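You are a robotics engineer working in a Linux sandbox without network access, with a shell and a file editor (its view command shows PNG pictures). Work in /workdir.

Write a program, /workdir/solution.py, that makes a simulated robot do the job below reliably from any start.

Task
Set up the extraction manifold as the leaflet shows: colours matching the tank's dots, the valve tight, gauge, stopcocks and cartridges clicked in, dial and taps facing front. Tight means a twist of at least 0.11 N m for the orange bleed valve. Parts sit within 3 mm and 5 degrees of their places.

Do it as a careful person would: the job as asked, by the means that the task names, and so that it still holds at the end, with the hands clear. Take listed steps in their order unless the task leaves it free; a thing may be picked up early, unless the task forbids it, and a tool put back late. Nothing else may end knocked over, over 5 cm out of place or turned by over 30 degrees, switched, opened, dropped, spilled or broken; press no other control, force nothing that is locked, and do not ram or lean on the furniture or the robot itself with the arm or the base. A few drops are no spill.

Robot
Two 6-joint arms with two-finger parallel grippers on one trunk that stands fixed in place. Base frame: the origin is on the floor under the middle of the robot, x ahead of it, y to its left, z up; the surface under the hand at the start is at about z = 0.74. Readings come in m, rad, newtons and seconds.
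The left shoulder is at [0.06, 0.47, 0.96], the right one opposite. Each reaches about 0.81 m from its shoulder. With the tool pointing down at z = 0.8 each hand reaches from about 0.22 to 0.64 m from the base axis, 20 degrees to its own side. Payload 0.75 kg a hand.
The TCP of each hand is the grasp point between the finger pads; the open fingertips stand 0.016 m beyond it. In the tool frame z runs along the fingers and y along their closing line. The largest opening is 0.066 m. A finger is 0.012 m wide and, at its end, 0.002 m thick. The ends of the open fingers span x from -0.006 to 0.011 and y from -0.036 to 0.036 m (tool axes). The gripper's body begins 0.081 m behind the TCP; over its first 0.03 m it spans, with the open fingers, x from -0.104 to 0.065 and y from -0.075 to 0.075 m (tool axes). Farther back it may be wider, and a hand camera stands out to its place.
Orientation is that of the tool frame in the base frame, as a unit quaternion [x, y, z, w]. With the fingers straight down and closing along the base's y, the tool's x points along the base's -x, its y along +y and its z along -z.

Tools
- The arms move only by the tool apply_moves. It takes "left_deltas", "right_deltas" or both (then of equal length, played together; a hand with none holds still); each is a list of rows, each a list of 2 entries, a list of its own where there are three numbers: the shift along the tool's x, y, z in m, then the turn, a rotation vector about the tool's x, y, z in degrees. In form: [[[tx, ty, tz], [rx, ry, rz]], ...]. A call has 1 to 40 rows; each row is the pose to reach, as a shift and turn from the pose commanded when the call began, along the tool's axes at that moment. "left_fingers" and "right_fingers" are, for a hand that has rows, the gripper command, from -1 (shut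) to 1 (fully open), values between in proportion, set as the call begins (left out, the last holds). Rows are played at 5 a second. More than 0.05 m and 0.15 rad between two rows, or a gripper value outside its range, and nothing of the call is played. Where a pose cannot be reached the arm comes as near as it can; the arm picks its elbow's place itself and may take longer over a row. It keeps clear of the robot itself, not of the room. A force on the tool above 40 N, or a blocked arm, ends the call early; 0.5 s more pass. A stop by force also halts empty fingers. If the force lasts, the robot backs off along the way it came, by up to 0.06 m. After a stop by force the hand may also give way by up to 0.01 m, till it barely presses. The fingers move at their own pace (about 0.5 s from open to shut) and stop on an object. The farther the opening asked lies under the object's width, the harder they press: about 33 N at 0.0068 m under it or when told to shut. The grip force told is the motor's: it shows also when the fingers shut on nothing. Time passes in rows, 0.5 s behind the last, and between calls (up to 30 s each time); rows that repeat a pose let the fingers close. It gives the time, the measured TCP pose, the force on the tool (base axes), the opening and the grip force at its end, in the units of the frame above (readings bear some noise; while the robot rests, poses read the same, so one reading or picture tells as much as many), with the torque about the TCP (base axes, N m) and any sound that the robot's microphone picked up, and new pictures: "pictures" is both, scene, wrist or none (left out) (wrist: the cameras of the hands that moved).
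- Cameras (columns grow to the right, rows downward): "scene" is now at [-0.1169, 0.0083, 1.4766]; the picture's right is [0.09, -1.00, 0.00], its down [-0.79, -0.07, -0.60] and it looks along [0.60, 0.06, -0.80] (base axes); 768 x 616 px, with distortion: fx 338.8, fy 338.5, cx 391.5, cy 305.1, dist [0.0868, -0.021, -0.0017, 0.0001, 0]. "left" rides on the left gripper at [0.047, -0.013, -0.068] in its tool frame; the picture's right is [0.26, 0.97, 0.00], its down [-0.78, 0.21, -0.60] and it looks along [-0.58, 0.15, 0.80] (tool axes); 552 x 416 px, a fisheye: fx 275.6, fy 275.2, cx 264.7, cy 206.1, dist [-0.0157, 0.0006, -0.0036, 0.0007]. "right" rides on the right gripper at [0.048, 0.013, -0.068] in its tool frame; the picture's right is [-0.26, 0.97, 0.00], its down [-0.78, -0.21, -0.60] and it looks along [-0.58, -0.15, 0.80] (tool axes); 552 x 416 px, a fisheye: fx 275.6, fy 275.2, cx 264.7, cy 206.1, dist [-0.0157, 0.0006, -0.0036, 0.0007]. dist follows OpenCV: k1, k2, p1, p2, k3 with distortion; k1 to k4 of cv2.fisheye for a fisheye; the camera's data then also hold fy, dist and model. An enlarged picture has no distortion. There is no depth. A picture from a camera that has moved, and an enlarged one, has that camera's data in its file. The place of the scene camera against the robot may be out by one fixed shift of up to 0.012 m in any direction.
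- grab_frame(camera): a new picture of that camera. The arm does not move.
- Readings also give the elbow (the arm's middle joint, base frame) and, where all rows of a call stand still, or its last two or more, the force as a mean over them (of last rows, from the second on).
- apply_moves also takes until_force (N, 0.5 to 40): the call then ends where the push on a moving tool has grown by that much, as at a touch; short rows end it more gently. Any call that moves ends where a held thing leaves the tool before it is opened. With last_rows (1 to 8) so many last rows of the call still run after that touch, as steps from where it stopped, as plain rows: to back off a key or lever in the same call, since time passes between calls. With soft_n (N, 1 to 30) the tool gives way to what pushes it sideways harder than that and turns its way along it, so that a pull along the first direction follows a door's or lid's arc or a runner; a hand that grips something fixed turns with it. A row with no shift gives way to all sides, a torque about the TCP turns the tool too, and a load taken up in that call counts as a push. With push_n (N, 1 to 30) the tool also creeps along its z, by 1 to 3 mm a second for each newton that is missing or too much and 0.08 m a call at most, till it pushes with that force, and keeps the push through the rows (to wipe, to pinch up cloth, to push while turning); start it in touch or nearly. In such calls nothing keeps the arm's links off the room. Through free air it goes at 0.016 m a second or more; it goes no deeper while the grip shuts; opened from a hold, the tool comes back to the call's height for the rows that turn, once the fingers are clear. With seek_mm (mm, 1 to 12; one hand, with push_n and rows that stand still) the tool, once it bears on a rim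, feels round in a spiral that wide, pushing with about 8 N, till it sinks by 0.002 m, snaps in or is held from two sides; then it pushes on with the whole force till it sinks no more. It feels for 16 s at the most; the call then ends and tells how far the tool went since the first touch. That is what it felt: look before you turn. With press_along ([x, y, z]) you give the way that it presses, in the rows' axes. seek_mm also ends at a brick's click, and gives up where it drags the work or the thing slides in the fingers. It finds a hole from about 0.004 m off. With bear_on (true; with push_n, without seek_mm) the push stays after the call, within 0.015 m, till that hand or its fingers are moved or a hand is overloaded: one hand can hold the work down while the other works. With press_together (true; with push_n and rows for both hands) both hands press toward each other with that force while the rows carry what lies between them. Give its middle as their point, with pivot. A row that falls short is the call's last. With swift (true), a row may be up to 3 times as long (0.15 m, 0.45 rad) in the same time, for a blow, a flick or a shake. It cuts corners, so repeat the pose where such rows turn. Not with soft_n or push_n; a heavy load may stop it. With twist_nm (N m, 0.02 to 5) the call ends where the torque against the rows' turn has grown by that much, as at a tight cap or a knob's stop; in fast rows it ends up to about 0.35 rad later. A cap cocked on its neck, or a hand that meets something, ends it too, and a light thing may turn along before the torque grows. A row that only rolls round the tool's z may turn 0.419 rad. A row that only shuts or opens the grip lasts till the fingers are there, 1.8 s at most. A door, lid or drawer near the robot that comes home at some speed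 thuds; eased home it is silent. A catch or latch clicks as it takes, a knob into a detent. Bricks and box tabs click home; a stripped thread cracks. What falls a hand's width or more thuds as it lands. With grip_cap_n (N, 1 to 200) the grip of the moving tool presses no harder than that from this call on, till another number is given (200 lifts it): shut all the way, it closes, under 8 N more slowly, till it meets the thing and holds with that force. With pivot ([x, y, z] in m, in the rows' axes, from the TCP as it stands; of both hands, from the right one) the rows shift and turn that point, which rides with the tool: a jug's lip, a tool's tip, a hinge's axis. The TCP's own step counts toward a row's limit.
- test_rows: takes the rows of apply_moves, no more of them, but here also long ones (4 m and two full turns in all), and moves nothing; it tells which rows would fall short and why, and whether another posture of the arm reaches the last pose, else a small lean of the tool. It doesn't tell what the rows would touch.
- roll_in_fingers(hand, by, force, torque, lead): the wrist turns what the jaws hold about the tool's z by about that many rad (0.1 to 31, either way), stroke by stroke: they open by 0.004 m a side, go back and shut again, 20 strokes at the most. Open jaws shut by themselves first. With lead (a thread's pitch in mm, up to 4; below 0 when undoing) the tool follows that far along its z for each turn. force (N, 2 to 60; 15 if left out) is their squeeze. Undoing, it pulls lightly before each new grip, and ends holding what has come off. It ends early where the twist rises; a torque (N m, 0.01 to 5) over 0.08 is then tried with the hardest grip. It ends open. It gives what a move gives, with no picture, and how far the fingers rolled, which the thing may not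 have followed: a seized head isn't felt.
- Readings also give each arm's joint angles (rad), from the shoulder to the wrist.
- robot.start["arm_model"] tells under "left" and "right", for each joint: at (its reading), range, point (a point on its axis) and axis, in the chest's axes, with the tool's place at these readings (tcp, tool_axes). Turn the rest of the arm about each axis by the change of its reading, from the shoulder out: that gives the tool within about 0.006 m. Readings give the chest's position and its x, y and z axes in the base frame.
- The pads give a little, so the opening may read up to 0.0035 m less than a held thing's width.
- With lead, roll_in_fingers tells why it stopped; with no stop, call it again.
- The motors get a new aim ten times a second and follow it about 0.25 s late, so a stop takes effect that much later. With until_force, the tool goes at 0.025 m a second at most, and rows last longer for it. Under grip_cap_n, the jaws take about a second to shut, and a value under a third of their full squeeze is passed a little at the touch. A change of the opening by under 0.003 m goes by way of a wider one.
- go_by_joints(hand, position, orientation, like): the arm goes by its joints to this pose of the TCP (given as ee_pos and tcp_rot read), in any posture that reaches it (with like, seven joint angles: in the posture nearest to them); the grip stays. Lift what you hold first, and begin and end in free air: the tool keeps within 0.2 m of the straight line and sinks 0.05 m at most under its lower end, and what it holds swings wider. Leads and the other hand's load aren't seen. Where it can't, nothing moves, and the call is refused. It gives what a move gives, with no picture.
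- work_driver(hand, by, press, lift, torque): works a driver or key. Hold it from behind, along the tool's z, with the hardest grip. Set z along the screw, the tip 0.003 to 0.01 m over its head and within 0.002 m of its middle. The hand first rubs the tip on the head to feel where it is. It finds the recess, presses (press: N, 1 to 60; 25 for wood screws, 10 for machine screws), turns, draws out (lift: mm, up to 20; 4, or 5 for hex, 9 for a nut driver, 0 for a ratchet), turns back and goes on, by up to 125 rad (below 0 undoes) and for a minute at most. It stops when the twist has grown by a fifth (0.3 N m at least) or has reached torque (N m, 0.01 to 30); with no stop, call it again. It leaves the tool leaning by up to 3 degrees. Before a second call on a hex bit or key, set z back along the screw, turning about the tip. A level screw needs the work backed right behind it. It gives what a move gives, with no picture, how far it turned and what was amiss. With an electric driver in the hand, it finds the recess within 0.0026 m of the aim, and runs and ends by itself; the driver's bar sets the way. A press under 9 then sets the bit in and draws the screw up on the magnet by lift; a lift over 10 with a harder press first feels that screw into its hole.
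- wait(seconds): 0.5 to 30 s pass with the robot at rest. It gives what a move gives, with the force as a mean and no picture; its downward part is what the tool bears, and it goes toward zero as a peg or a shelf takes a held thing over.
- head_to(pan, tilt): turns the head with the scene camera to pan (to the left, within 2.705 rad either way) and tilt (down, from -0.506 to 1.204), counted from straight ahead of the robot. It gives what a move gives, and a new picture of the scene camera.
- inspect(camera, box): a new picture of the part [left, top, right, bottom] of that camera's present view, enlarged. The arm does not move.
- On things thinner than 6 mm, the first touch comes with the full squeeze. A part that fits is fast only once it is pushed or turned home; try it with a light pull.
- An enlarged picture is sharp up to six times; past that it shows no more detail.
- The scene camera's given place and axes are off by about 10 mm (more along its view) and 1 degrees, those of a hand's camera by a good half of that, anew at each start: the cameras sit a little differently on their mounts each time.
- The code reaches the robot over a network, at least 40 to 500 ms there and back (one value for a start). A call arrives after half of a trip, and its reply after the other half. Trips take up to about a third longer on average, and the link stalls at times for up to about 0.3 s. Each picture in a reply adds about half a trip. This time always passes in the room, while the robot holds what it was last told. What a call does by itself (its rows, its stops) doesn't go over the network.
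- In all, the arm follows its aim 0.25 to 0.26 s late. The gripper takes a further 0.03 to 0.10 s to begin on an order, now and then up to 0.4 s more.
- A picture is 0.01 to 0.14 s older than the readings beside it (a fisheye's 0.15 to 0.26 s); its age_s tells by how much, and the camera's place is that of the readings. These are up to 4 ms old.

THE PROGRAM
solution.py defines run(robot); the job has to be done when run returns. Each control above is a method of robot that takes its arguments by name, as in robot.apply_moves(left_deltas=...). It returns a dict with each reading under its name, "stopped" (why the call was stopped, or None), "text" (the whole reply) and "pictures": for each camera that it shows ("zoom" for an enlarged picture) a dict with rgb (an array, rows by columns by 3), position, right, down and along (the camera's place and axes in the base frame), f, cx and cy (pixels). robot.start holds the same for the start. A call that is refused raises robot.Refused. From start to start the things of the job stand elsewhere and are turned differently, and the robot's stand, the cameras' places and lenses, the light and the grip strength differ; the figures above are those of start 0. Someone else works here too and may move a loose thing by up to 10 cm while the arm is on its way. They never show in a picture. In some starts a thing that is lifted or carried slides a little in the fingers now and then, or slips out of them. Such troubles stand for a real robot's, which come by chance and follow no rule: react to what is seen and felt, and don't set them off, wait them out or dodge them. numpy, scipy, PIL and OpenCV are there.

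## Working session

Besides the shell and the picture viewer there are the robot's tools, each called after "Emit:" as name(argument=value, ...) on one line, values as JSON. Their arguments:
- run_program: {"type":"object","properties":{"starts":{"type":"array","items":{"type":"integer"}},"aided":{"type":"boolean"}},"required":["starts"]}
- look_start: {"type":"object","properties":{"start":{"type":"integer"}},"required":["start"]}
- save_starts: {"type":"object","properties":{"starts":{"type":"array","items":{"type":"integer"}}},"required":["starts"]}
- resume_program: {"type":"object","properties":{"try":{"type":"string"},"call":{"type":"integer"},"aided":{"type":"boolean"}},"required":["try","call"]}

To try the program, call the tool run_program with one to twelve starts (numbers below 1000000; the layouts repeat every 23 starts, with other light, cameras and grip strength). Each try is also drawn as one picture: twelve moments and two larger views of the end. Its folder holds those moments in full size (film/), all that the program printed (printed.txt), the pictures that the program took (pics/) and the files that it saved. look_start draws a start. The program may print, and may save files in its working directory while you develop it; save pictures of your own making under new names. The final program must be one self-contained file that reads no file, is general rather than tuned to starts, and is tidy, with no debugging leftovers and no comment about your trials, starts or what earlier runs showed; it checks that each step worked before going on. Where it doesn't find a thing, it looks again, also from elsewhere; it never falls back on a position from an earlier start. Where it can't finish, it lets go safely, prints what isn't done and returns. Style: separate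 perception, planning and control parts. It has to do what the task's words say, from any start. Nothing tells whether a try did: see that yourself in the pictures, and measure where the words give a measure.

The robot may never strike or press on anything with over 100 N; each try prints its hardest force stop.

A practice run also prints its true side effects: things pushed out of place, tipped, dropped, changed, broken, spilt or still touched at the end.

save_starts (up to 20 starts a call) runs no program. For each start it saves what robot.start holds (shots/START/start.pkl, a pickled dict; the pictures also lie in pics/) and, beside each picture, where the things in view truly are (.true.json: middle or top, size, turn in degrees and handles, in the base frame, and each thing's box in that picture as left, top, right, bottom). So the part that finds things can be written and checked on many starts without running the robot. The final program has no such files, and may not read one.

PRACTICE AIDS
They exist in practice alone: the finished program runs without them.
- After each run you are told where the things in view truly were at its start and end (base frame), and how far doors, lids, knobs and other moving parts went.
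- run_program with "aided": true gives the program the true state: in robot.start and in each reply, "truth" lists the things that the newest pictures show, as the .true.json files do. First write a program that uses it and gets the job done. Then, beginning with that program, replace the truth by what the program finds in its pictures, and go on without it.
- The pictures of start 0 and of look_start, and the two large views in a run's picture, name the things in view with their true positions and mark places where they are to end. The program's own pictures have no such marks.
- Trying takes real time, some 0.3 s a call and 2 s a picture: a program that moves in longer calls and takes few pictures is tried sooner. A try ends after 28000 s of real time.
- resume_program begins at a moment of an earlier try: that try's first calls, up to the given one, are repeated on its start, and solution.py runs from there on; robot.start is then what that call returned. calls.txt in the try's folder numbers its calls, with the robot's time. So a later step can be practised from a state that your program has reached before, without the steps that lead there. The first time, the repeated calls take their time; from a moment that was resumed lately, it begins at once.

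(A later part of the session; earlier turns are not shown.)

View /workdir/runs/002_start0/pics/001_zoom.png

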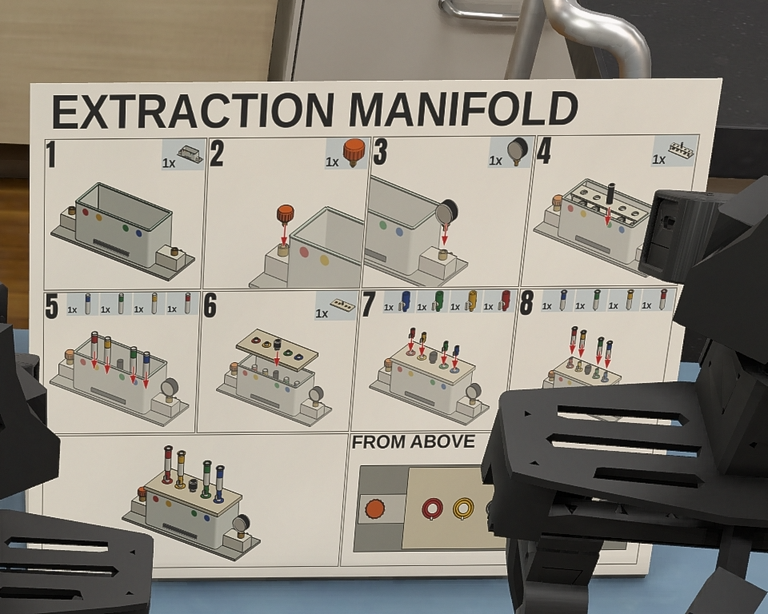

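View /workdir/runs/002_start0/pics/002_zoom.png

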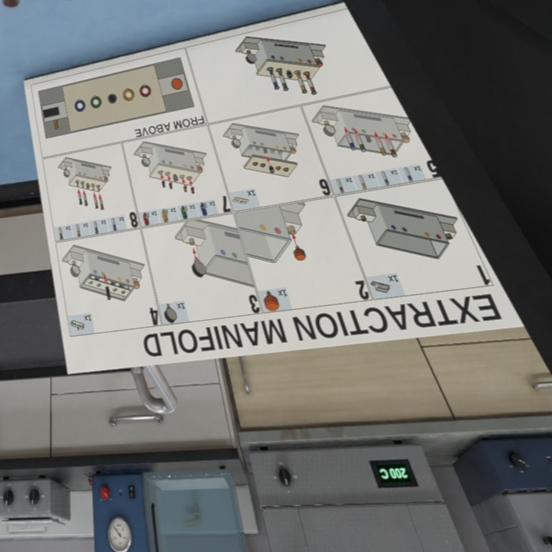

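View /workdir/runs/002_start0/pics/003_zoom.png

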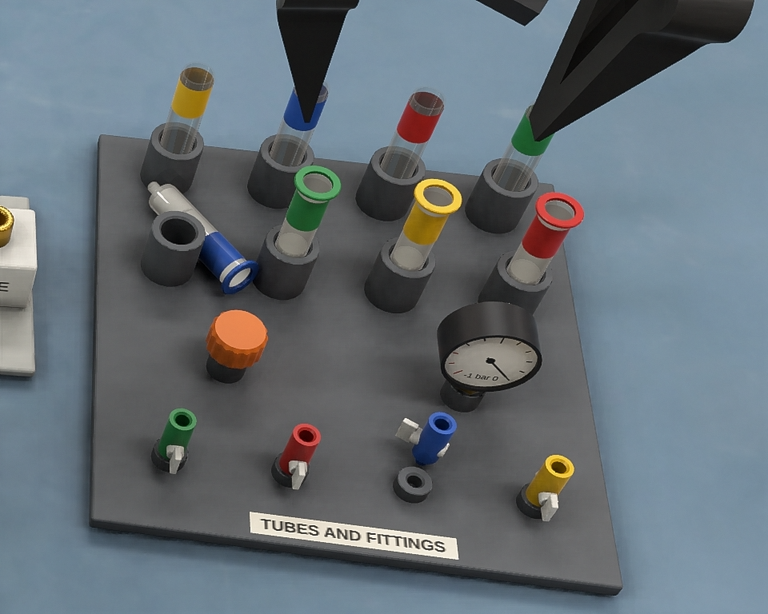

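View /workdir/runs/002_start0/pics/004_zoom.png

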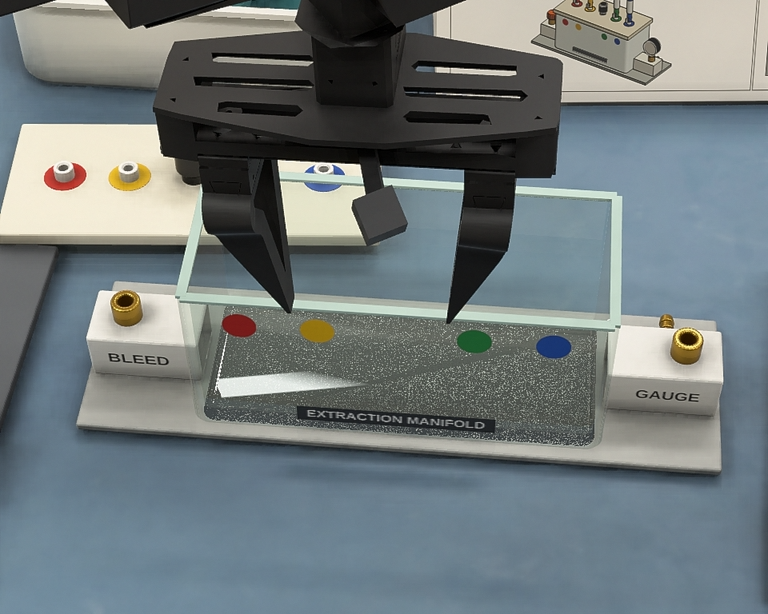

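View /workdir/runs/002_start0/pics/005_zoom.png

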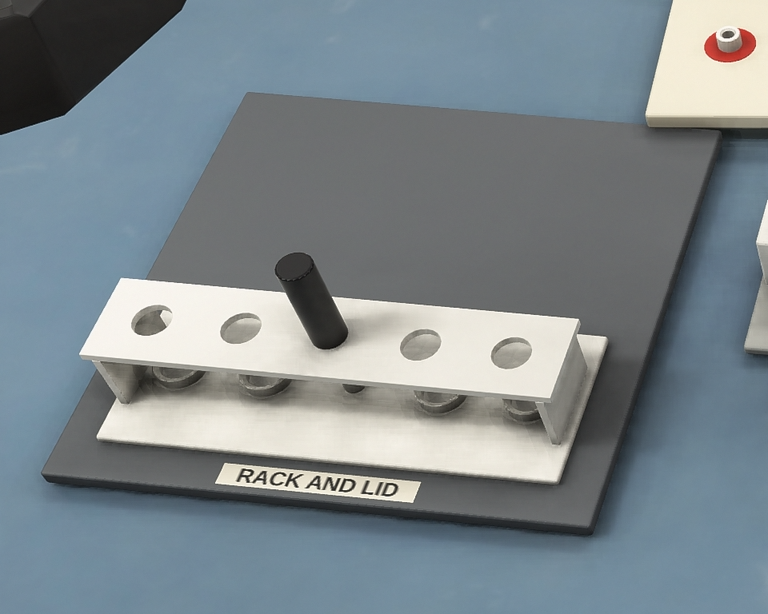

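View /workdir/runs/002_start0/pics/006_zoom.png

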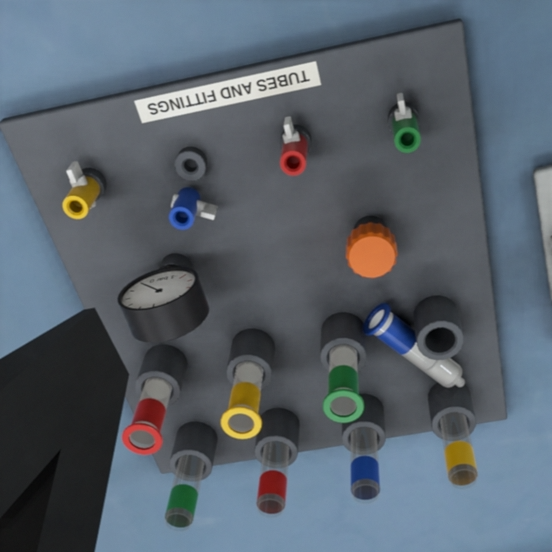

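View /workdir/runs/002_start0/film.png

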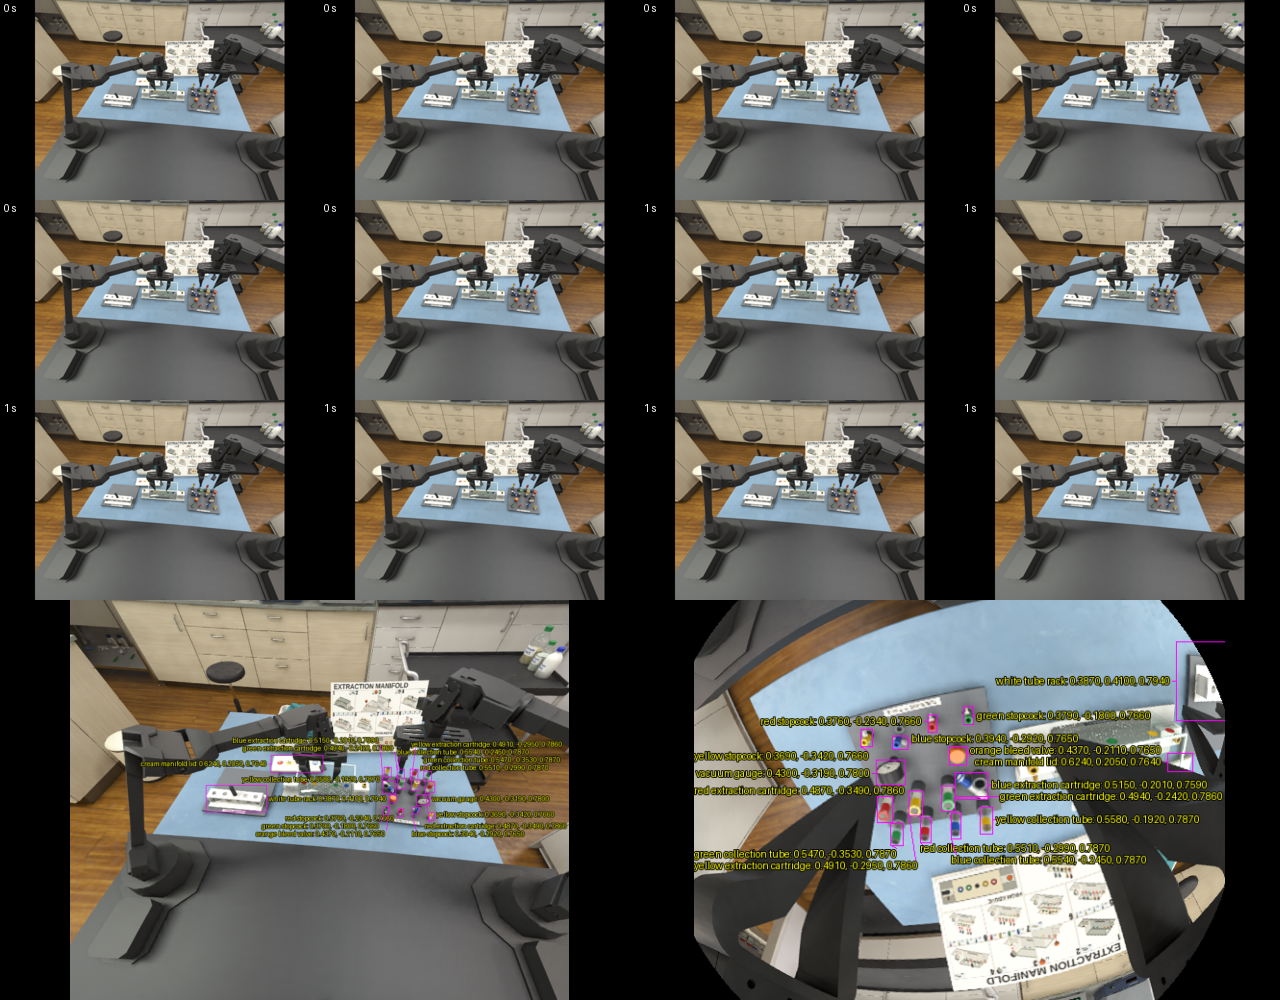

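```bash
cd /workdir; cat > /tmp/a.py <<'EOF'
import json, pickle, numpy as np, cv2
ims=[]
for s in range(12):
    t=json.load(open(f'shots/{s}/pics/000_scene.true.json'))['things']
    d=pickle.load(open(f'shots/{s}/start.pkl','rb'))
    print('---',s, d['left_ee_pos'], d['right_ee_pos'], d['head pan, tilt'], d['chest position'], d['pictures']['scene']['position'], round(d['pictures']['scene']['f']))
    for o in t:
        n=o['name'].replace('extraction ','').replace('collection ','')
        print('  ',n,o['centre'],int(o['yaw']),o['tilt'],o['foot_top_z'][0], end=';')
    print()
    im=d['pictures']['scene']['rgb']
    ims.append(cv2.resize(im[100:420,130:660],None,fx=1.25,fy=1.25,interpolation=cv2.INTER_CUBIC))
m=np.vstack([np.hstack(ims[i*3:i*3+3]) for i in range(4)])
cv2.imwrite('/tmp/m.png',m[:,:,::-1])
EOF
python3 /tmp/a.py
```

```text
--- 0 [0.3477, 0.0632, 0.9769] [0.3015, -0.1862, 1.0791] [0.093, 0.923] [-0.0, 0.0, 0.9603] [-0.1169  0.0083  1.4766] 339
   white tube rack [0.387, 0.41, 0.794] -91 0 0.75;   cream manifold lid [0.624, 0.205, 0.764] -85 3 0.739;   red tube [0.551, -0.299, 0.787] -94 0 0.75;   yellow tube [0.558, -0.192, 0.787] -94 0 0.75;   green tube [0.547, -0.353, 0.787] -94 0 0.75;   blue tube [0.554, -0.245, 0.787] -94 0 0.75;   red stopcock [0.376, -0.234, 0.766] -94 0 0.75;   red cartridge [0.487, -0.349, 0.786] -94 0 0.75;   yellow stopcock [0.369, -0.342, 0.766] -94 0 0.75;   yellow cartridge [0.491, -0.295, 0.786] -94 0 0.75;   green stopcock [0.379, -0.18, 0.766] -94 0 0.75;   green cartridge [0.494, -0.242, 0.786] -94 0 0.75;   blue stopcock [0.394, -0.292, 0.765] 147 0 0.75;   blue cartridge [0.515, -0.201, 0.759] -57 88 0.745;   vacuum gauge [0.43, -0.319, 0.78] -94 0 0.75;   orange bleed valve [0.437, -0.211, 0.765] -94 0 0.75;
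--- 1 [0.3536, -0.0104, 0.9752] [0.2559, -0.3837, 1.0088] [0.035, 0.857] [-0.0, -0.0, 0.9599] [-0.1115  0.0034  1.4828] 352
   white tube rack [0.417, 0.304, 0.794] 88 0 0.75;   cream manifold lid [0.644, 0.28, 0.769] -91 7 0.738;   red tube [0.583, -0.447, 0.787] -90 0 0.75;   yellow tube [0.583, -0.339, 0.787] -90 0 0.75;   green tube [0.583, -0.501, 0.787] -90 0 0.75;   blue tube [0.583, -0.393, 0.787] -90 0 0.75;   red stopcock [0.398, -0.408, 0.765] -76 0 0.75;   red cartridge [0.523, -0.501, 0.786] -90 0 0.75;   yellow stopcock [0.394, -0.497, 0.765] 140 0 0.75;   yellow cartridge [0.523, -0.447, 0.786] -90 0 0.75;   green stopcock [0.404, -0.339, 0.766] -90 0 0.75;   green cartridge [0.523, -0.393, 0.786] -90 0 0.75;   blue stopcock [0.394, -0.453, 0.765] 33 0 0.75;   blue cartridge [0.523, -0.339, 0.786] -90 0 0.75;   vacuum gauge [0.464, -0.474, 0.78] -90 0 0.75;   orange bleed valve [0.464, -0.366, 0.765] -90 0 0.75;
--- 2 [0.341, 0.0961, 1.0054] [0.3659, -0.2021, 1.0089] [0.099, 0.815] [0.0001, 0.0001, 0.96] [-0.109   0.0098  1.487 ] 391
   white tube rack [0.373, 0.383, 0.794] -55 0 0.75;   cream manifold lid [0.599, 0.511, 0.772] 180 0 0.75;   red tube [0.583, -0.247, 0.787] -90 0 0.75;   yellow tube [0.583, -0.139, 0.787] -90 0 0.75;   green tube [0.583, -0.301, 0.787] -90 0 0.75;   blue tube [0.583, -0.193, 0.787] -90 0 0.75;   red stopcock [0.404, -0.193, 0.766] -90 0 0.75;   red cartridge [0.533, -0.32, 0.786] -137 0 0.75;   yellow stopcock [0.404, -0.301, 0.766] -90 0 0.75;   yellow cartridge [0.523, -0.247, 0.786] -90 0 0.75;   green stopcock [0.404, -0.139, 0.766] -90 0 0.75;   green cartridge [0.523, -0.193, 0.786] -90 0 0.75;   blue stopcock [0.404, -0.247, 0.766] -90 0 0.75;   blue cartridge [0.523, -0.139, 0.786] -90 0 0.75;   vacuum gauge [0.501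, -0.441, 0.757] 126 63 0.724;   orange bleed valve [0.461, -0.19, 0.76] -152 58 0.737;
--- 3 [0.2871, -0.0399, 0.9761] [0.3191, -0.4252, 1.0151] [-0.192, 1.124] [0.0002, 0.0, 0.9599] [-0.1352 -0.0139  1.4602] 299
   white tube rack [0.323, 0.237, 0.794] 58 0 0.75;   cream manifold lid [0.528, 0.265, 0.772] -89 0 0.75;   red tube [0.533, -0.447, 0.787] -90 0 0.75;   yellow tube [0.533, -0.339, 0.787] -90 0 0.75;   green tube [0.533, -0.501, 0.787] -90 0 0.75;   blue tube [0.533, -0.393, 0.787] -90 0 0.75;   red stopcock [0.339, -0.386, 0.765] -67 0 0.75;   red cartridge [0.473, -0.501, 0.786] -90 0 0.75;   yellow stopcock [0.354, -0.501, 0.766] -90 0 0.75;   yellow cartridge [0.473, -0.447, 0.786] -90 0 0.75;   green stopcock [0.354, -0.339, 0.766] -90 0 0.75;   green cartridge [0.473, -0.393, 0.786] -90 0 0.75;   blue stopcock [0.354, -0.447, 0.766] -90 0 0.75;   blue cartridge [0.473, -0.339, 0.786] -90 0 0.75;   vacuum gauge [0.414, -0.474, 0.78] -90 0 0.75;   orange bleed valve [0.398, -0.379, 0.765] -127 0 0.75;
--- 4 [0.2863, 0.045, 1.0553] [0.4413, -0.3799, 1.0571] [0.14, 0.789] [-0.0001, -0.0001, 0.96] [-0.1077  0.014   1.4896] 332
   white tube rack [0.377, 0.473, 0.793] 101 7 0.74;   cream manifold lid [0.599, 0.368, 0.772] 45 0 0.75;   red tube [0.589, -0.356, 0.787] -85 0 0.75;   yellow tube [0.58, -0.248, 0.787] -85 0 0.75;   green tube [0.594, -0.409, 0.787] -85 0 0.75;   blue tube [0.585, -0.302, 0.787] -85 0 0.75;   red stopcock [0.405, -0.297, 0.765] -121 0 0.75;   red cartridge [0.534, -0.414, 0.786] -85 0 0.75;   yellow stopcock [0.425, -0.415, 0.765] -12 0 0.75;   yellow cartridge [0.529, -0.36, 0.786] -85 0 0.75;   green stopcock [0.402, -0.263, 0.766] -85 0 0.75;   green cartridge [0.525, -0.307, 0.786] -85 0 0.75;   blue stopcock [0.411, -0.37, 0.766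] -85 0 0.75;   blue cartridge [0.542, -0.256, 0.759] -25 88 0.746;   vacuum gauge [0.484, -0.372, 0.78] 97 0 0.75;   orange bleed valve [0.464, -0.285, 0.765] -85 0 0.75;
--- 5 [0.2887, -0.0228, 0.9766] [0.4049, -0.3842, 1.1004] [-0.068, 0.723] [0.0001, -0.0, 0.9598] [-0.1029 -0.007   1.4963] 336
   white tube rack [0.437, 0.3, 0.794] 60 0 0.75;   cream manifold lid [0.609, 0.359, 0.772] 88 0 0.75;   red tube [0.65, -0.41, 0.787] -91 0 0.75;   yellow tube [0.652, -0.302, 0.787] -91 0 0.75;   green tube [0.649, -0.464, 0.787] -91 0 0.75;   blue tube [0.651, -0.356, 0.787] -91 0 0.75;   red stopcock [0.472, -0.354, 0.766] -91 0 0.75;   red cartridge [0.589, -0.463, 0.786] -91 0 0.75;   yellow stopcock [0.457, -0.47, 0.765] -32 0 0.75;   yellow cartridge [0.59, -0.409, 0.786] -91 0 0.75;   green stopcock [0.473, -0.3, 0.766] -91 0 0.75;   green cartridge [0.591, -0.355, 0.786] -91 0 0.75;   blue stopcock [0.473, -0.438, 0.761] 179 90 0.75;   blue cartridge [0.592, -0.301, 0.786] -91 0 0.75;   vacuum gauge [0.538, -0.451, 0.78] -127 0 0.75;   orange bleed valve [0.532, -0.328, 0.765] -91 0 0.75;
--- 6 [0.3497, 0.0553, 1.0034] [0.3589, -0.3594, 1.0676] [0.126, 0.869] [-0.0001, -0.0001, 0.96] [-0.1131  0.0119  1.4818] 382
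   white tube rack [0.3, 0.316, 0.793] 97 11 0.74;   cream manifold lid [0.54, 0.455, 0.772] 68 0 0.75;   red tube [0.532, -0.299, 0.787] -91 0 0.75;   yellow tube [0.535, -0.191, 0.787] -91 0 0.75;   green tube [0.531, -0.353, 0.787] -91 0 0.75;   blue tube [0.534, -0.245, 0.787] -91 0 0.75;   red stopcock [0.355, -0.24, 0.766] -91 0 0.75;   red cartridge [0.471, -0.351, 0.786] -91 0 0.75;   yellow stopcock [0.352, -0.348, 0.766] -91 0 0.75;   yellow cartridge [0.473, -0.297, 0.786] -91 0 0.75;   green stopcock [0.356, -0.186, 0.766] -91 0 0.75;   green cartridge [0.474, -0.243, 0.786] -91 0 0.75;   blue stopcock [0.352, -0.314, 0.765] -20 0 0.75;   blue cartridge [0.475, -0.189, 0.786] -91 0 0.75;   vacuum gauge [0.413, -0.323, 0.78] -91 0 0.75;   orange bleed valve [0.416, -0.215, 0.765] -91 0 0.75;
--- 7 [0.3469, 0.071, 1.0086] [0.385, -0.2969, 1.0629] [0.093, 0.838] [-0.0001, 0.0, 0.96] [-0.1104  0.0089  1.4848] 357
   white tube rack [0.409, 0.402, 0.794] 21 0 0.75;   cream manifold lid [0.332, 0.139, 0.762] 85 0 0.74;   red tube [0.533, -0.297, 0.787] -90 0 0.75;   yellow tube [0.533, -0.189, 0.787] -90 0 0.75;   green tube [0.533, -0.351, 0.787] -90 0 0.75;   blue tube [0.533, -0.243, 0.787] -90 0 0.75;   red stopcock [0.354, -0.243, 0.766] -90 0 0.75;   red cartridge [0.473, -0.351, 0.786] -90 0 0.75;   yellow stopcock [0.354, -0.351, 0.766] -90 0 0.75;   yellow cartridge [0.473, -0.297, 0.786] -90 0 0.75;   green stopcock [0.351, -0.2, 0.765] 118 0 0.75;   green cartridge [0.473, -0.243, 0.786] -90 0 0.75;   blue stopcock [0.354, -0.297, 0.766] -90 0 0.75;   blue cartridge [0.46, -0.21, 0.786] 160 0 0.75;   vacuum gauge [0.414, -0.324, 0.78] -90 0 0.75;   orange bleed valve [0.403, -0.247, 0.763] -6 90 0.748;
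--- 8 [0.2891, -0.0155, 0.9765] [0.3791, -0.4386, 1.02] [-0.096, 0.791] [-0.0, 0.0001, 0.96] [-0.1074 -0.0097  1.4893] 331
   white tube rack [0.41, 0.167, 0.794] 92 0 0.75;   cream manifold lid [0.63, 0.276, 0.771] 174 4 0.739;   red tube [0.581, -0.413, 0.787] -91 0 0.75;   yellow tube [0.581, -0.305, 0.787] -91 0 0.75;   green tube [0.58, -0.467, 0.787] -91 0 0.75;   blue tube [0.581, -0.359, 0.787] -91 0 0.75;   red stopcock [0.428, -0.381, 0.755] 63 90 0.746;   red cartridge [0.52, -0.466, 0.786] -91 0 0.75;   yellow stopcock [0.417, -0.471, 0.765] -24 0 0.75;   yellow cartridge [0.521, -0.412, 0.786] -91 0 0.75;   green stopcock [0.403, -0.303, 0.766] -91 0 0.75;   green cartridge [0.521, -0.358, 0.786] -91 0 0.75;   blue stopcock [0.402, -0.411, 0.766] -91 0 0.75;   blue cartridge [0.521, -0.304, 0.786] -91 0 0.75;   vacuum gauge [0.461, -0.438, 0.78] -91 0 0.75;   orange bleed valve [0.462, -0.33, 0.765] -91 0 0.75;
--- 9 [0.2899, 0.0127, 1.0576] [0.3092, -0.3235, 1.0114] [0.075, 0.958] [0.0001, 0.0001, 0.9599] [-0.1194  0.0065  1.4736] 332
   white tube rack [0.355, 0.367, 0.792] 68 7 0.74;   cream manifold lid [0.582, 0.443, 0.772] 6 0 0.75;   red tube [0.583, -0.347, 0.787] -90 0 0.75;   yellow tube [0.583, -0.239, 0.787] -90 0 0.75;   green tube [0.583, -0.401, 0.787] -90 0 0.75;   blue tube [0.583, -0.293, 0.787] -90 0 0.75;   red stopcock [0.404, -0.293, 0.766] -90 0 0.75;   red cartridge [0.523, -0.401, 0.786] -90 0 0.75;   yellow stopcock [0.404, -0.401, 0.766] -90 0 0.75;   yellow cartridge [0.538, -0.362, 0.786] -73 0 0.75;   green stopcock [0.378, -0.25, 0.755] -79 90 0.746;   green cartridge [0.523, -0.293, 0.786] -90 0 0.75;   blue stopcock [0.393, -0.34, 0.765] 139 0 0.75;   blue cartridge [0.523, -0.239, 0.786] -90 0 0.75;   vacuum gauge [0.464, -0.374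, 0.78] -90 0 0.75;   orange bleed valve [0.464, -0.266, 0.765] -90 0 0.75;
--- 10 [0.3537, 0.0169, 0.9771] [0.3687, -0.4428, 1.005] [-0.01, 0.761] [-0.0002, -0.0, 0.9601] [-1.0500e-01 -1.0000e-03  1.4923e+00] 318
   white tube rack [0.526, 0.393, 0.794] 175 0 0.75;   cream manifold lid [0.633, 0.242, 0.771] 176 4 0.739;   red tube [0.583, -0.397, 0.787] -90 0 0.75;   yellow tube [0.583, -0.289, 0.787] -90 0 0.75;   green tube [0.583, -0.451, 0.787] -90 0 0.75;   blue tube [0.583, -0.343, 0.787] -90 0 0.75;   red stopcock [0.384, -0.328, 0.765] -70 0 0.75;   red cartridge [0.523, -0.451, 0.786] -90 0 0.75;   yellow stopcock [0.404, -0.451, 0.766] -90 0 0.75;   yellow cartridge [0.523, -0.397, 0.786] -90 0 0.75;   green stopcock [0.404, -0.289, 0.766] -90 0 0.75;   green cartridge [0.523, -0.343, 0.786] -90 0 0.75;   blue stopcock [0.404, -0.397, 0.766] -90 0 0.75;   blue cartridge [0.523, -0.289, 0.786] -90 0 0.75;   vacuum gauge [0.464, -0.424, 0.78] -90 0 0.75;   orange bleed valve [0.464, -0.316, 0.765] -90 0 0.75;
--- 11 [0.2875, -0.0364, 0.9757] [0.3386, -0.3531, 1.0367] [0.005, 0.901] [0.0001, -0.0, 0.96] [-1.1470e-01  5.0000e-04  1.4788e+00] 335
   white tube rack [0.422, 0.288, 0.794] -116 0 0.75;   cream manifold lid [0.682, 0.266, 0.77] -68 5 0.739;   red tube [0.646, -0.449, 0.787] -90 0 0.75;   yellow tube [0.645, -0.341, 0.787] -90 0 0.75;   green tube [0.646, -0.503, 0.787] -90 0 0.75;   blue tube [0.646, -0.395, 0.787] -90 0 0.75;   red stopcock [0.467, -0.396, 0.766] -90 0 0.75;   red cartridge [0.586, -0.504, 0.786] -90 0 0.75;   yellow stopcock [0.467, -0.504, 0.766] -90 0 0.75;   yellow cartridge [0.586, -0.45, 0.786] -90 0 0.75;   green stopcock [0.466, -0.342, 0.766] -90 0 0.75;   green cartridge [0.586, -0.396, 0.786] -90 0 0.75;   blue stopcock [0.467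, -0.45, 0.766] -90 0 0.75;   blue cartridge [0.585, -0.342, 0.786] -90 0 0.75;   vacuum gauge [0.527, -0.477, 0.78] -90 0 0.75;   orange bleed valve [0.546, -0.378, 0.765] 95 0 0.75;
```

View /tmp/m.png

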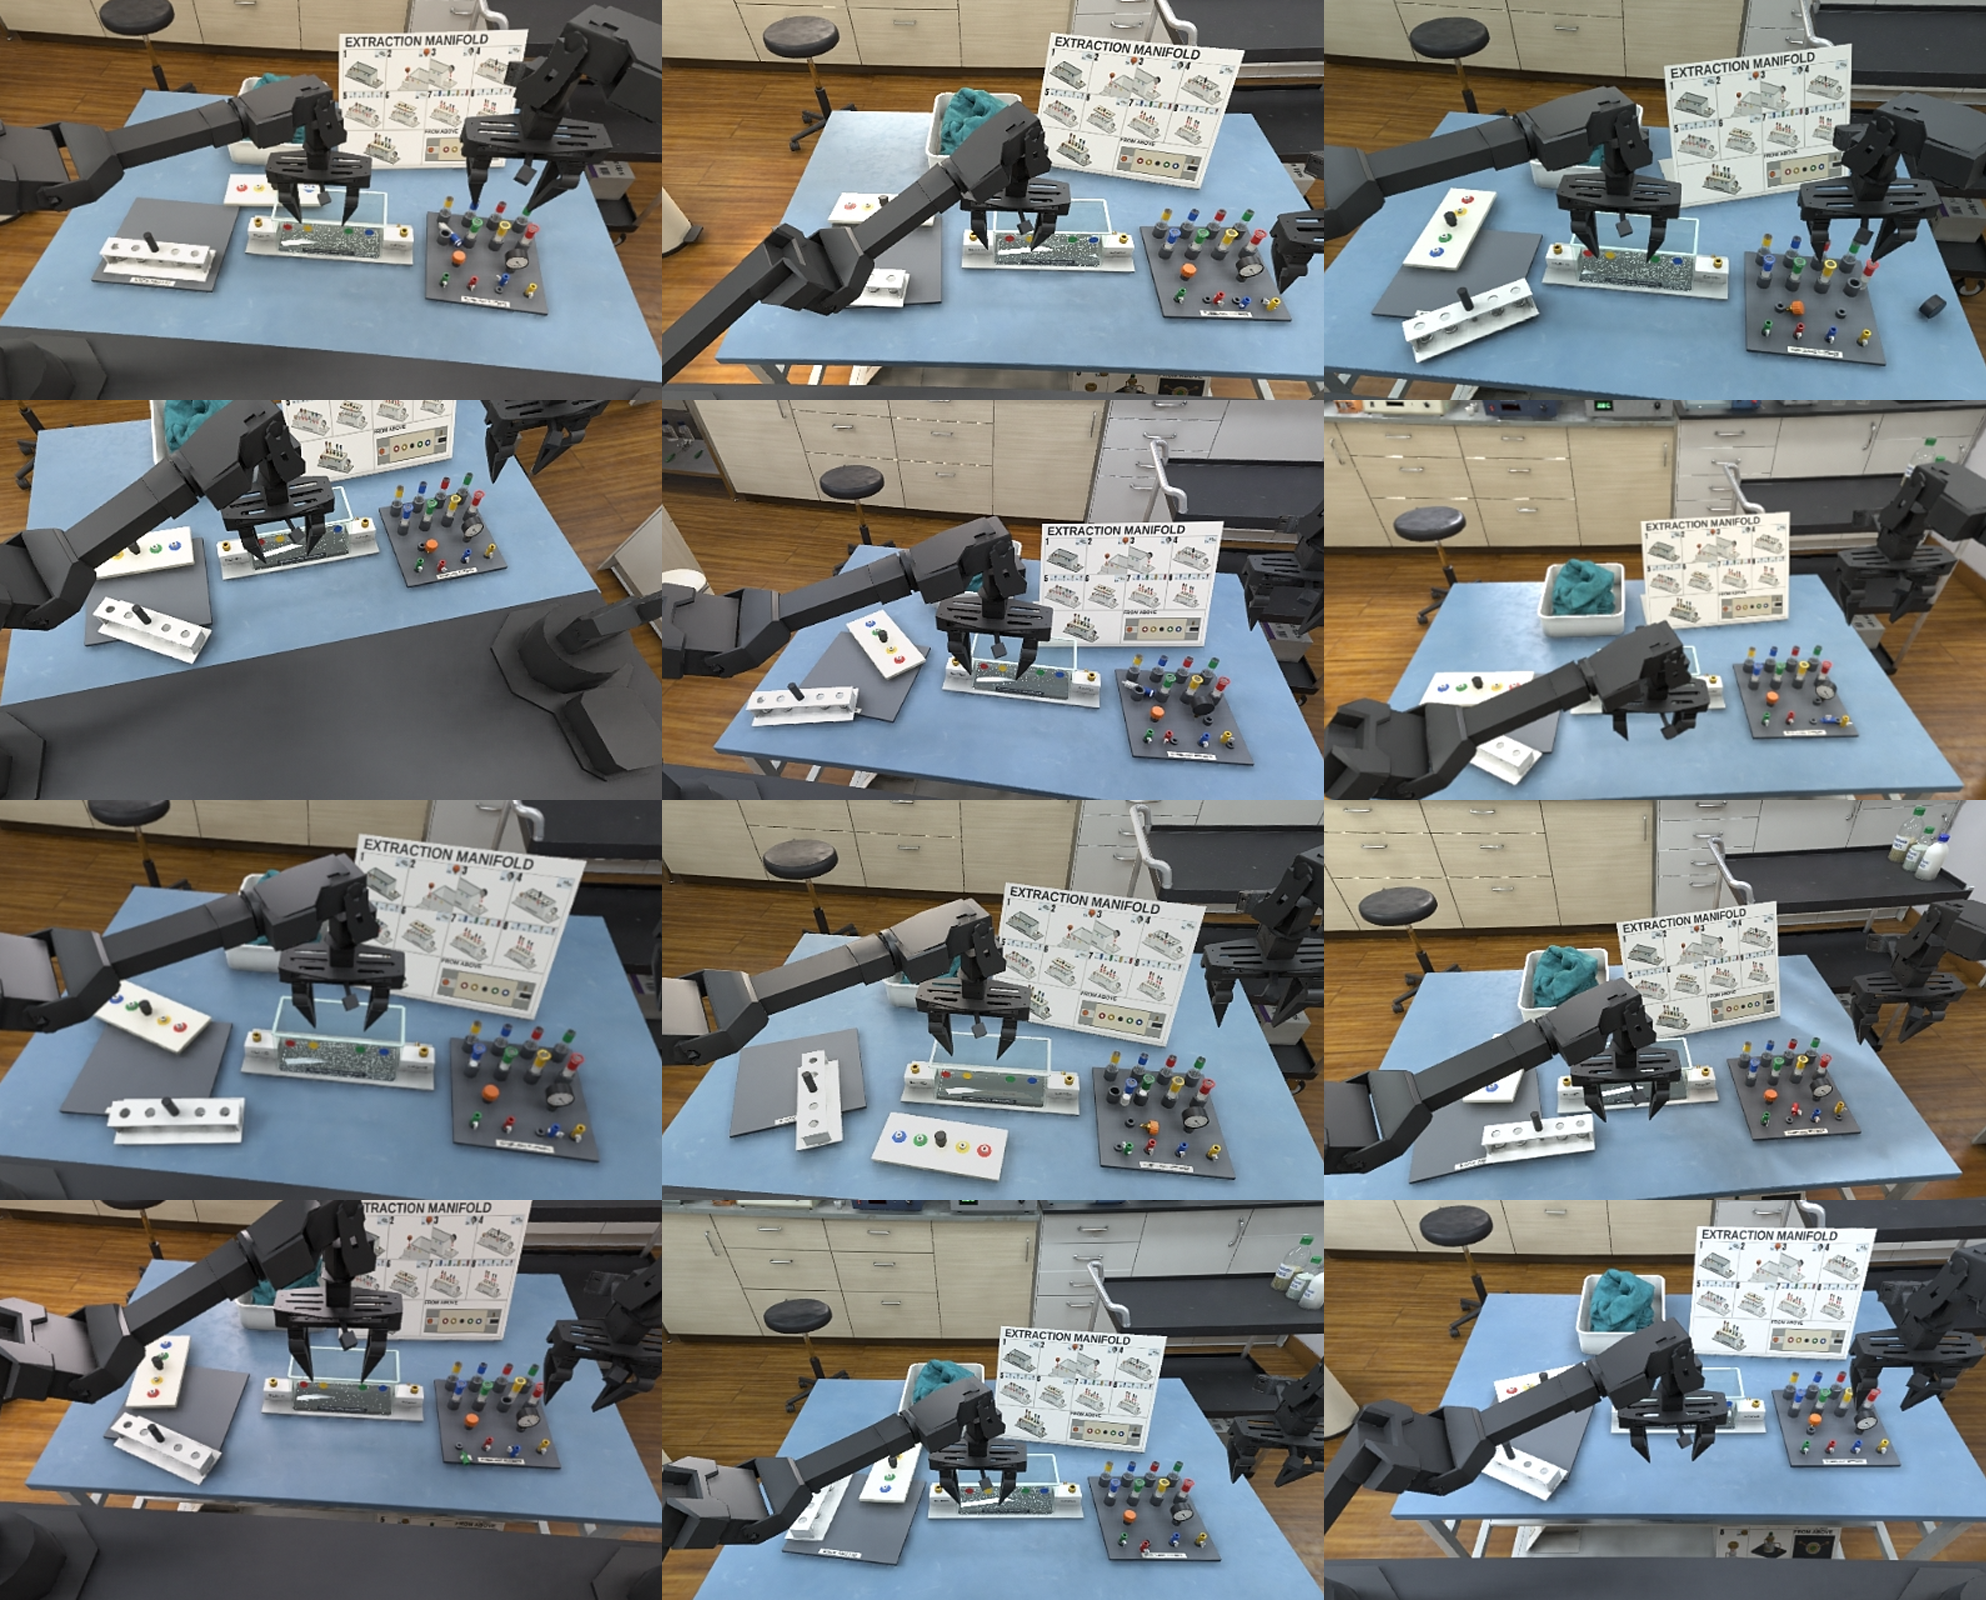

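```bash
mkdir -p /workdir/dev && cd /workdir
cat > solution.py <<'EOF'
import numpy as np, os, sys, time, pickle
from scipy.spatial.transform import Rotation as Ro
def run(robot):
    print(os.getcwd(), os.cpu_count(), sys.version)
    t=time.time()
    r = robot.apply_moves(left_deltas=[[[0,0.03*i,0],[0,0,0]] for i in range(1,9)])
    print(r['text'], time.time()-t); print(list(r.keys()))
    t=time.time()
    r = robot.wait(seconds=1)
    print(r['text'], time.time()-t)
    print(robot.test_rows(right_deltas=[[[-0.3,0.2,0.2],[0,0,0]],[[-0.1,0.1,0.1],[0,0,0]]]))
    for d in ([0.001,0,0],)*8+([-0.001,0,0],)*8+([0,0.001,0],)*8+([0,-0.001,0],)*8+([0,0,0.001],)*8+([0,0,-0.001],)*8:
        r = robot.apply_moves(left_deltas=[[d,[0,0,0]]])
        print(d, r['left_ee_pos'], r['left_tcp_rot'], r['left_ft_force'], r['left_joint angles'], r['t'])
    print(time.time()-t)
    t=time.time()
    r = robot.inspect(camera='scene', box=[320,225,470,330])
    print(time.time()-t)
    r = robot.inspect(camera='scene', box=[395,115,560,235])
    r = robot.inspect(camera='left', box=[100,30,450,380])
    r = robot.apply_moves(left_deltas=[[[0,0,0],[0,0,0]]]*3, left_fingers=-0.6, pictures='wrist')
    print(r['text'])
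    r = robot.inspect(camera='left', box=[100,30,450,380])
    r = robot.go_by_joints(hand='left', position=[0.35,0.2,1.0], orientation=list((Ro.from_euler('z',90,degrees=True)*Ro.from_quat([0,1,0,0])).as_quat()))
    print(r['text'])
    r = robot.inspect(camera='scene', box=[150,100,370,300])
EOF
```

```text
(no output)
```

Emit:
run_program(starts=[0])

```text
start 0: the program ran to its end; ended at 50 s after 58 calls; force stops 0; side effects: none; picture: runs/003_start0/film.png
truly, at the start (base frame, m): white tube rack middle [0.387, 0.41, 0.794], turned -91.0 degrees; cream manifold lid middle [0.624, 0.205, 0.764], turned -85.0 degrees; red collection tube middle [0.551, -0.299, 0.787], turned -94.0 degrees; yellow collection tube middle [0.558, -0.192, 0.787], turned -94.0 degrees; green collection tube middle [0.547, -0.353, 0.787], turned -94.0 degrees; blue collection tube middle [0.554, -0.245, 0.787], turned -94.0 degrees; red stopcock middle [0.376, -0.234, 0.766], turned -94.0 degrees; red extraction cartridge middle [0.487, -0.349, 0.786], turned -94.0 degrees; yellow stopcock middle [0.369, -0.342, 0.766], turned -94.0 degrees; yellow extraction cartridge middle [0.491, -0.295, 0.786], turned -94.0 degrees; green stopcock middle [0.379, -0.18, 0.766], turned -94.0 degrees; green extraction cartridge middle [0.494, -0.242, 0.786], turned -94.0 degrees; blue stopcock middle [0.394, -0.292, 0.765], turned 147.0 degrees; blue extraction cartridge middle [0.515, -0.201, 0.759], turned -57.0 degrees; vacuum gauge middle [0.43, -0.319, 0.78], turned -94.0 degrees; orange bleed valve middle [0.437, -0.211, 0.765], turned -94.0 degrees
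truly, at the end (base frame, m): white tube rack middle [0.387, 0.41, 0.794], turned -91.0 degrees; cream manifold lid middle [0.624, 0.205, 0.764], turned -85.0 degrees; red collection tube middle [0.551, -0.299, 0.787], turned -94.0 degrees; yellow collection tube middle [0.558, -0.192, 0.787], turned -94.0 degrees; green collection tube middle [0.547, -0.353, 0.787], turned -94.0 degrees; blue collection tube middle [0.554, -0.245, 0.787], turned -94.0 degrees; red stopcock middle [0.376, -0.234, 0.766], turned -94.0 degrees; red extraction cartridge middle [0.487, -0.349, 0.786], turned -94.0 degrees; yellow stopcock middle [0.369, -0.342, 0.766], turned -94.0 degrees; yellow extraction cartridge middle [0.491, -0.295, 0.786], turned -94.0 degrees; green stopcock middle [0.379, -0.18, 0.766], turned -94.0 degrees; green extraction cartridge middle [0.494, -0.242, 0.786], turned -94.0 degrees; blue stopcock middle [0.394, -0.292, 0.765], turned 147.0 degrees; blue extraction cartridge middle [0.515, -0.201, 0.759], turned -57.0 degrees; vacuum gauge middle [0.43, -0.319, 0.78], turned -94.0 degrees; orange bleed valve middle [0.437, -0.211, 0.765], turned -94.0 degrees
.9771] [-0.002, 1.0, -0.003, 0.0] [0.5, -1.3, 0.4] [0.522, -0.047, 0.0, 1.908, 0.005, 1.281, 0.524] 40.3
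[0, 0, -0.001] [0.3473, 0.304, 0.9772] [-0.002, 1.0, -0.001, -0.003] [-2.7, 1.6, -2.0] [0.522, -0.047, 0.0, 1.908, 0.005, 1.286, 0.524] 41.2
[0, 0, -0.001] [0.3473, 0.3041, 0.9772] [-0.002, 1.0, -0.001, -0.003] [-2.6, 0.9, -2.8] [0.522, -0.047, 0.0, 1.908, 0.005, 1.286, 0.524] 42.0
[0, 0, -0.001] [0.3468, 0.3044, 0.9773] [-0.002, 1.0, 0.0, -0.004] [-5.6, 2.4, -4.1] [0.522, -0.047, 0.0, 1.908, 0.005, 1.29, 0.524] 42.9
[0, 0, -0.001] [0.3463, 0.3049, 0.9774] [-0.002, 1.0, 0.001, -0.006] [-5.6, 4.1, -6.1] [0.522, -0.047, 0.0, 1.906, 0.005, 1.295, 0.524] 43.7
[0, 0, -0.001] [0.346, 0.305, 0.9777] [-0.002, 1.0, 0.002, -0.007] [-7.2, 3.9, -6.7] [0.522, -0.047, 0.0, 1.906, 0.005, 1.299, 0.524] 44.5
23.914384365081787
1.4081103801727295
t: 46.9
left_ee_pos: [0.3463, 0.3045, 0.9786]
left_tcp_rot: [-0.003, 1.0, 0.002, -0.006]
left_ft_force: [-5.2, 4.4, -5.9]
left_mean force: [-5.59, 3.44, -5.4]
left_wrist_torque: [-0.32, -0.27, 0.0]
left_gripper_width: 0.0131
left_grasp_force: 0.0
left_joint angles: [0.522, -0.047, 0.0, 1.902, 0.003, 1.3, 0.525]
left_elbow: [0.0997, 0.4465, 1.2609]
right_ee_pos: [0.3014, -0.1859, 1.0794]
right_tcp_rot: [0.0, 1.0, -0.002, -0.004]
right_ft_force: [0.9, -0.2, 0.4]
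right_mean force: [-0.03, 0.03, -0.12]
right_wrist_torque: [0.0, -0.03, -0.01]
right_gripper_width: 0.066
right_grasp_force: 0.0
right_joint angles: [0.864, 0.052, 0.0, 1.442, 0.003, 1.655, 0.864]
right_elbow: [0.1081, -0.4118, 1.2563]
left joints allow a turn about the tool's z of: [3.491, -2.443]
chest position: [-0.0, 0.0, 0.9603]
chest axes: [[1.0, 0.0, 0.0], [0.0, 1.0, 0.0], [0.0, 0.0, 1.0]]
head pan, tilt: [0.093, 0.923]
t: 49.3
left_ee_pos: [0.3491, 0.2021, 0.9948]
left_tcp_rot: [-0.706, 0.708, 0.004, -0.001]
left_ft_force: [-8.8, 10.6, -5.2]
left_wrist_torque: [-0.26, -0.29, -0.03]
left_gripper_width: 0.0131
left_grasp_force: 0.0
left_joint angles: [0.747, 0.14, 0.0, 1.614, 0.002, 1.396, 2.313]
left_elbow: [0.1353, 0.4029, 1.2511]
right_ee_pos: [0.3014, -0.1859, 1.0794]
right_tcp_rot: [0.0, 1.0, -0.002, -0.004]
right_ft_force: [0.3, 0.0, 0.5]
right_wrist_torque: [0.02, -0.03, 0.02]
right_gripper_width: 0.066
right_grasp_force: 0.0
right_joint angles: [0.864, 0.052, 0.0, 1.442, 0.003, 1.655, 0.864]
right_elbow: [0.1081, -0.4118, 1.2563]
chest position: [-0.0, 0.0, 0.9603]
chest axes: [[1.0, 0.0, 0.0], [0.0, 1.0, 0.0], [0.0, 0.0, 1.0]]
head pan, tilt: [0.093, 0.923]
```

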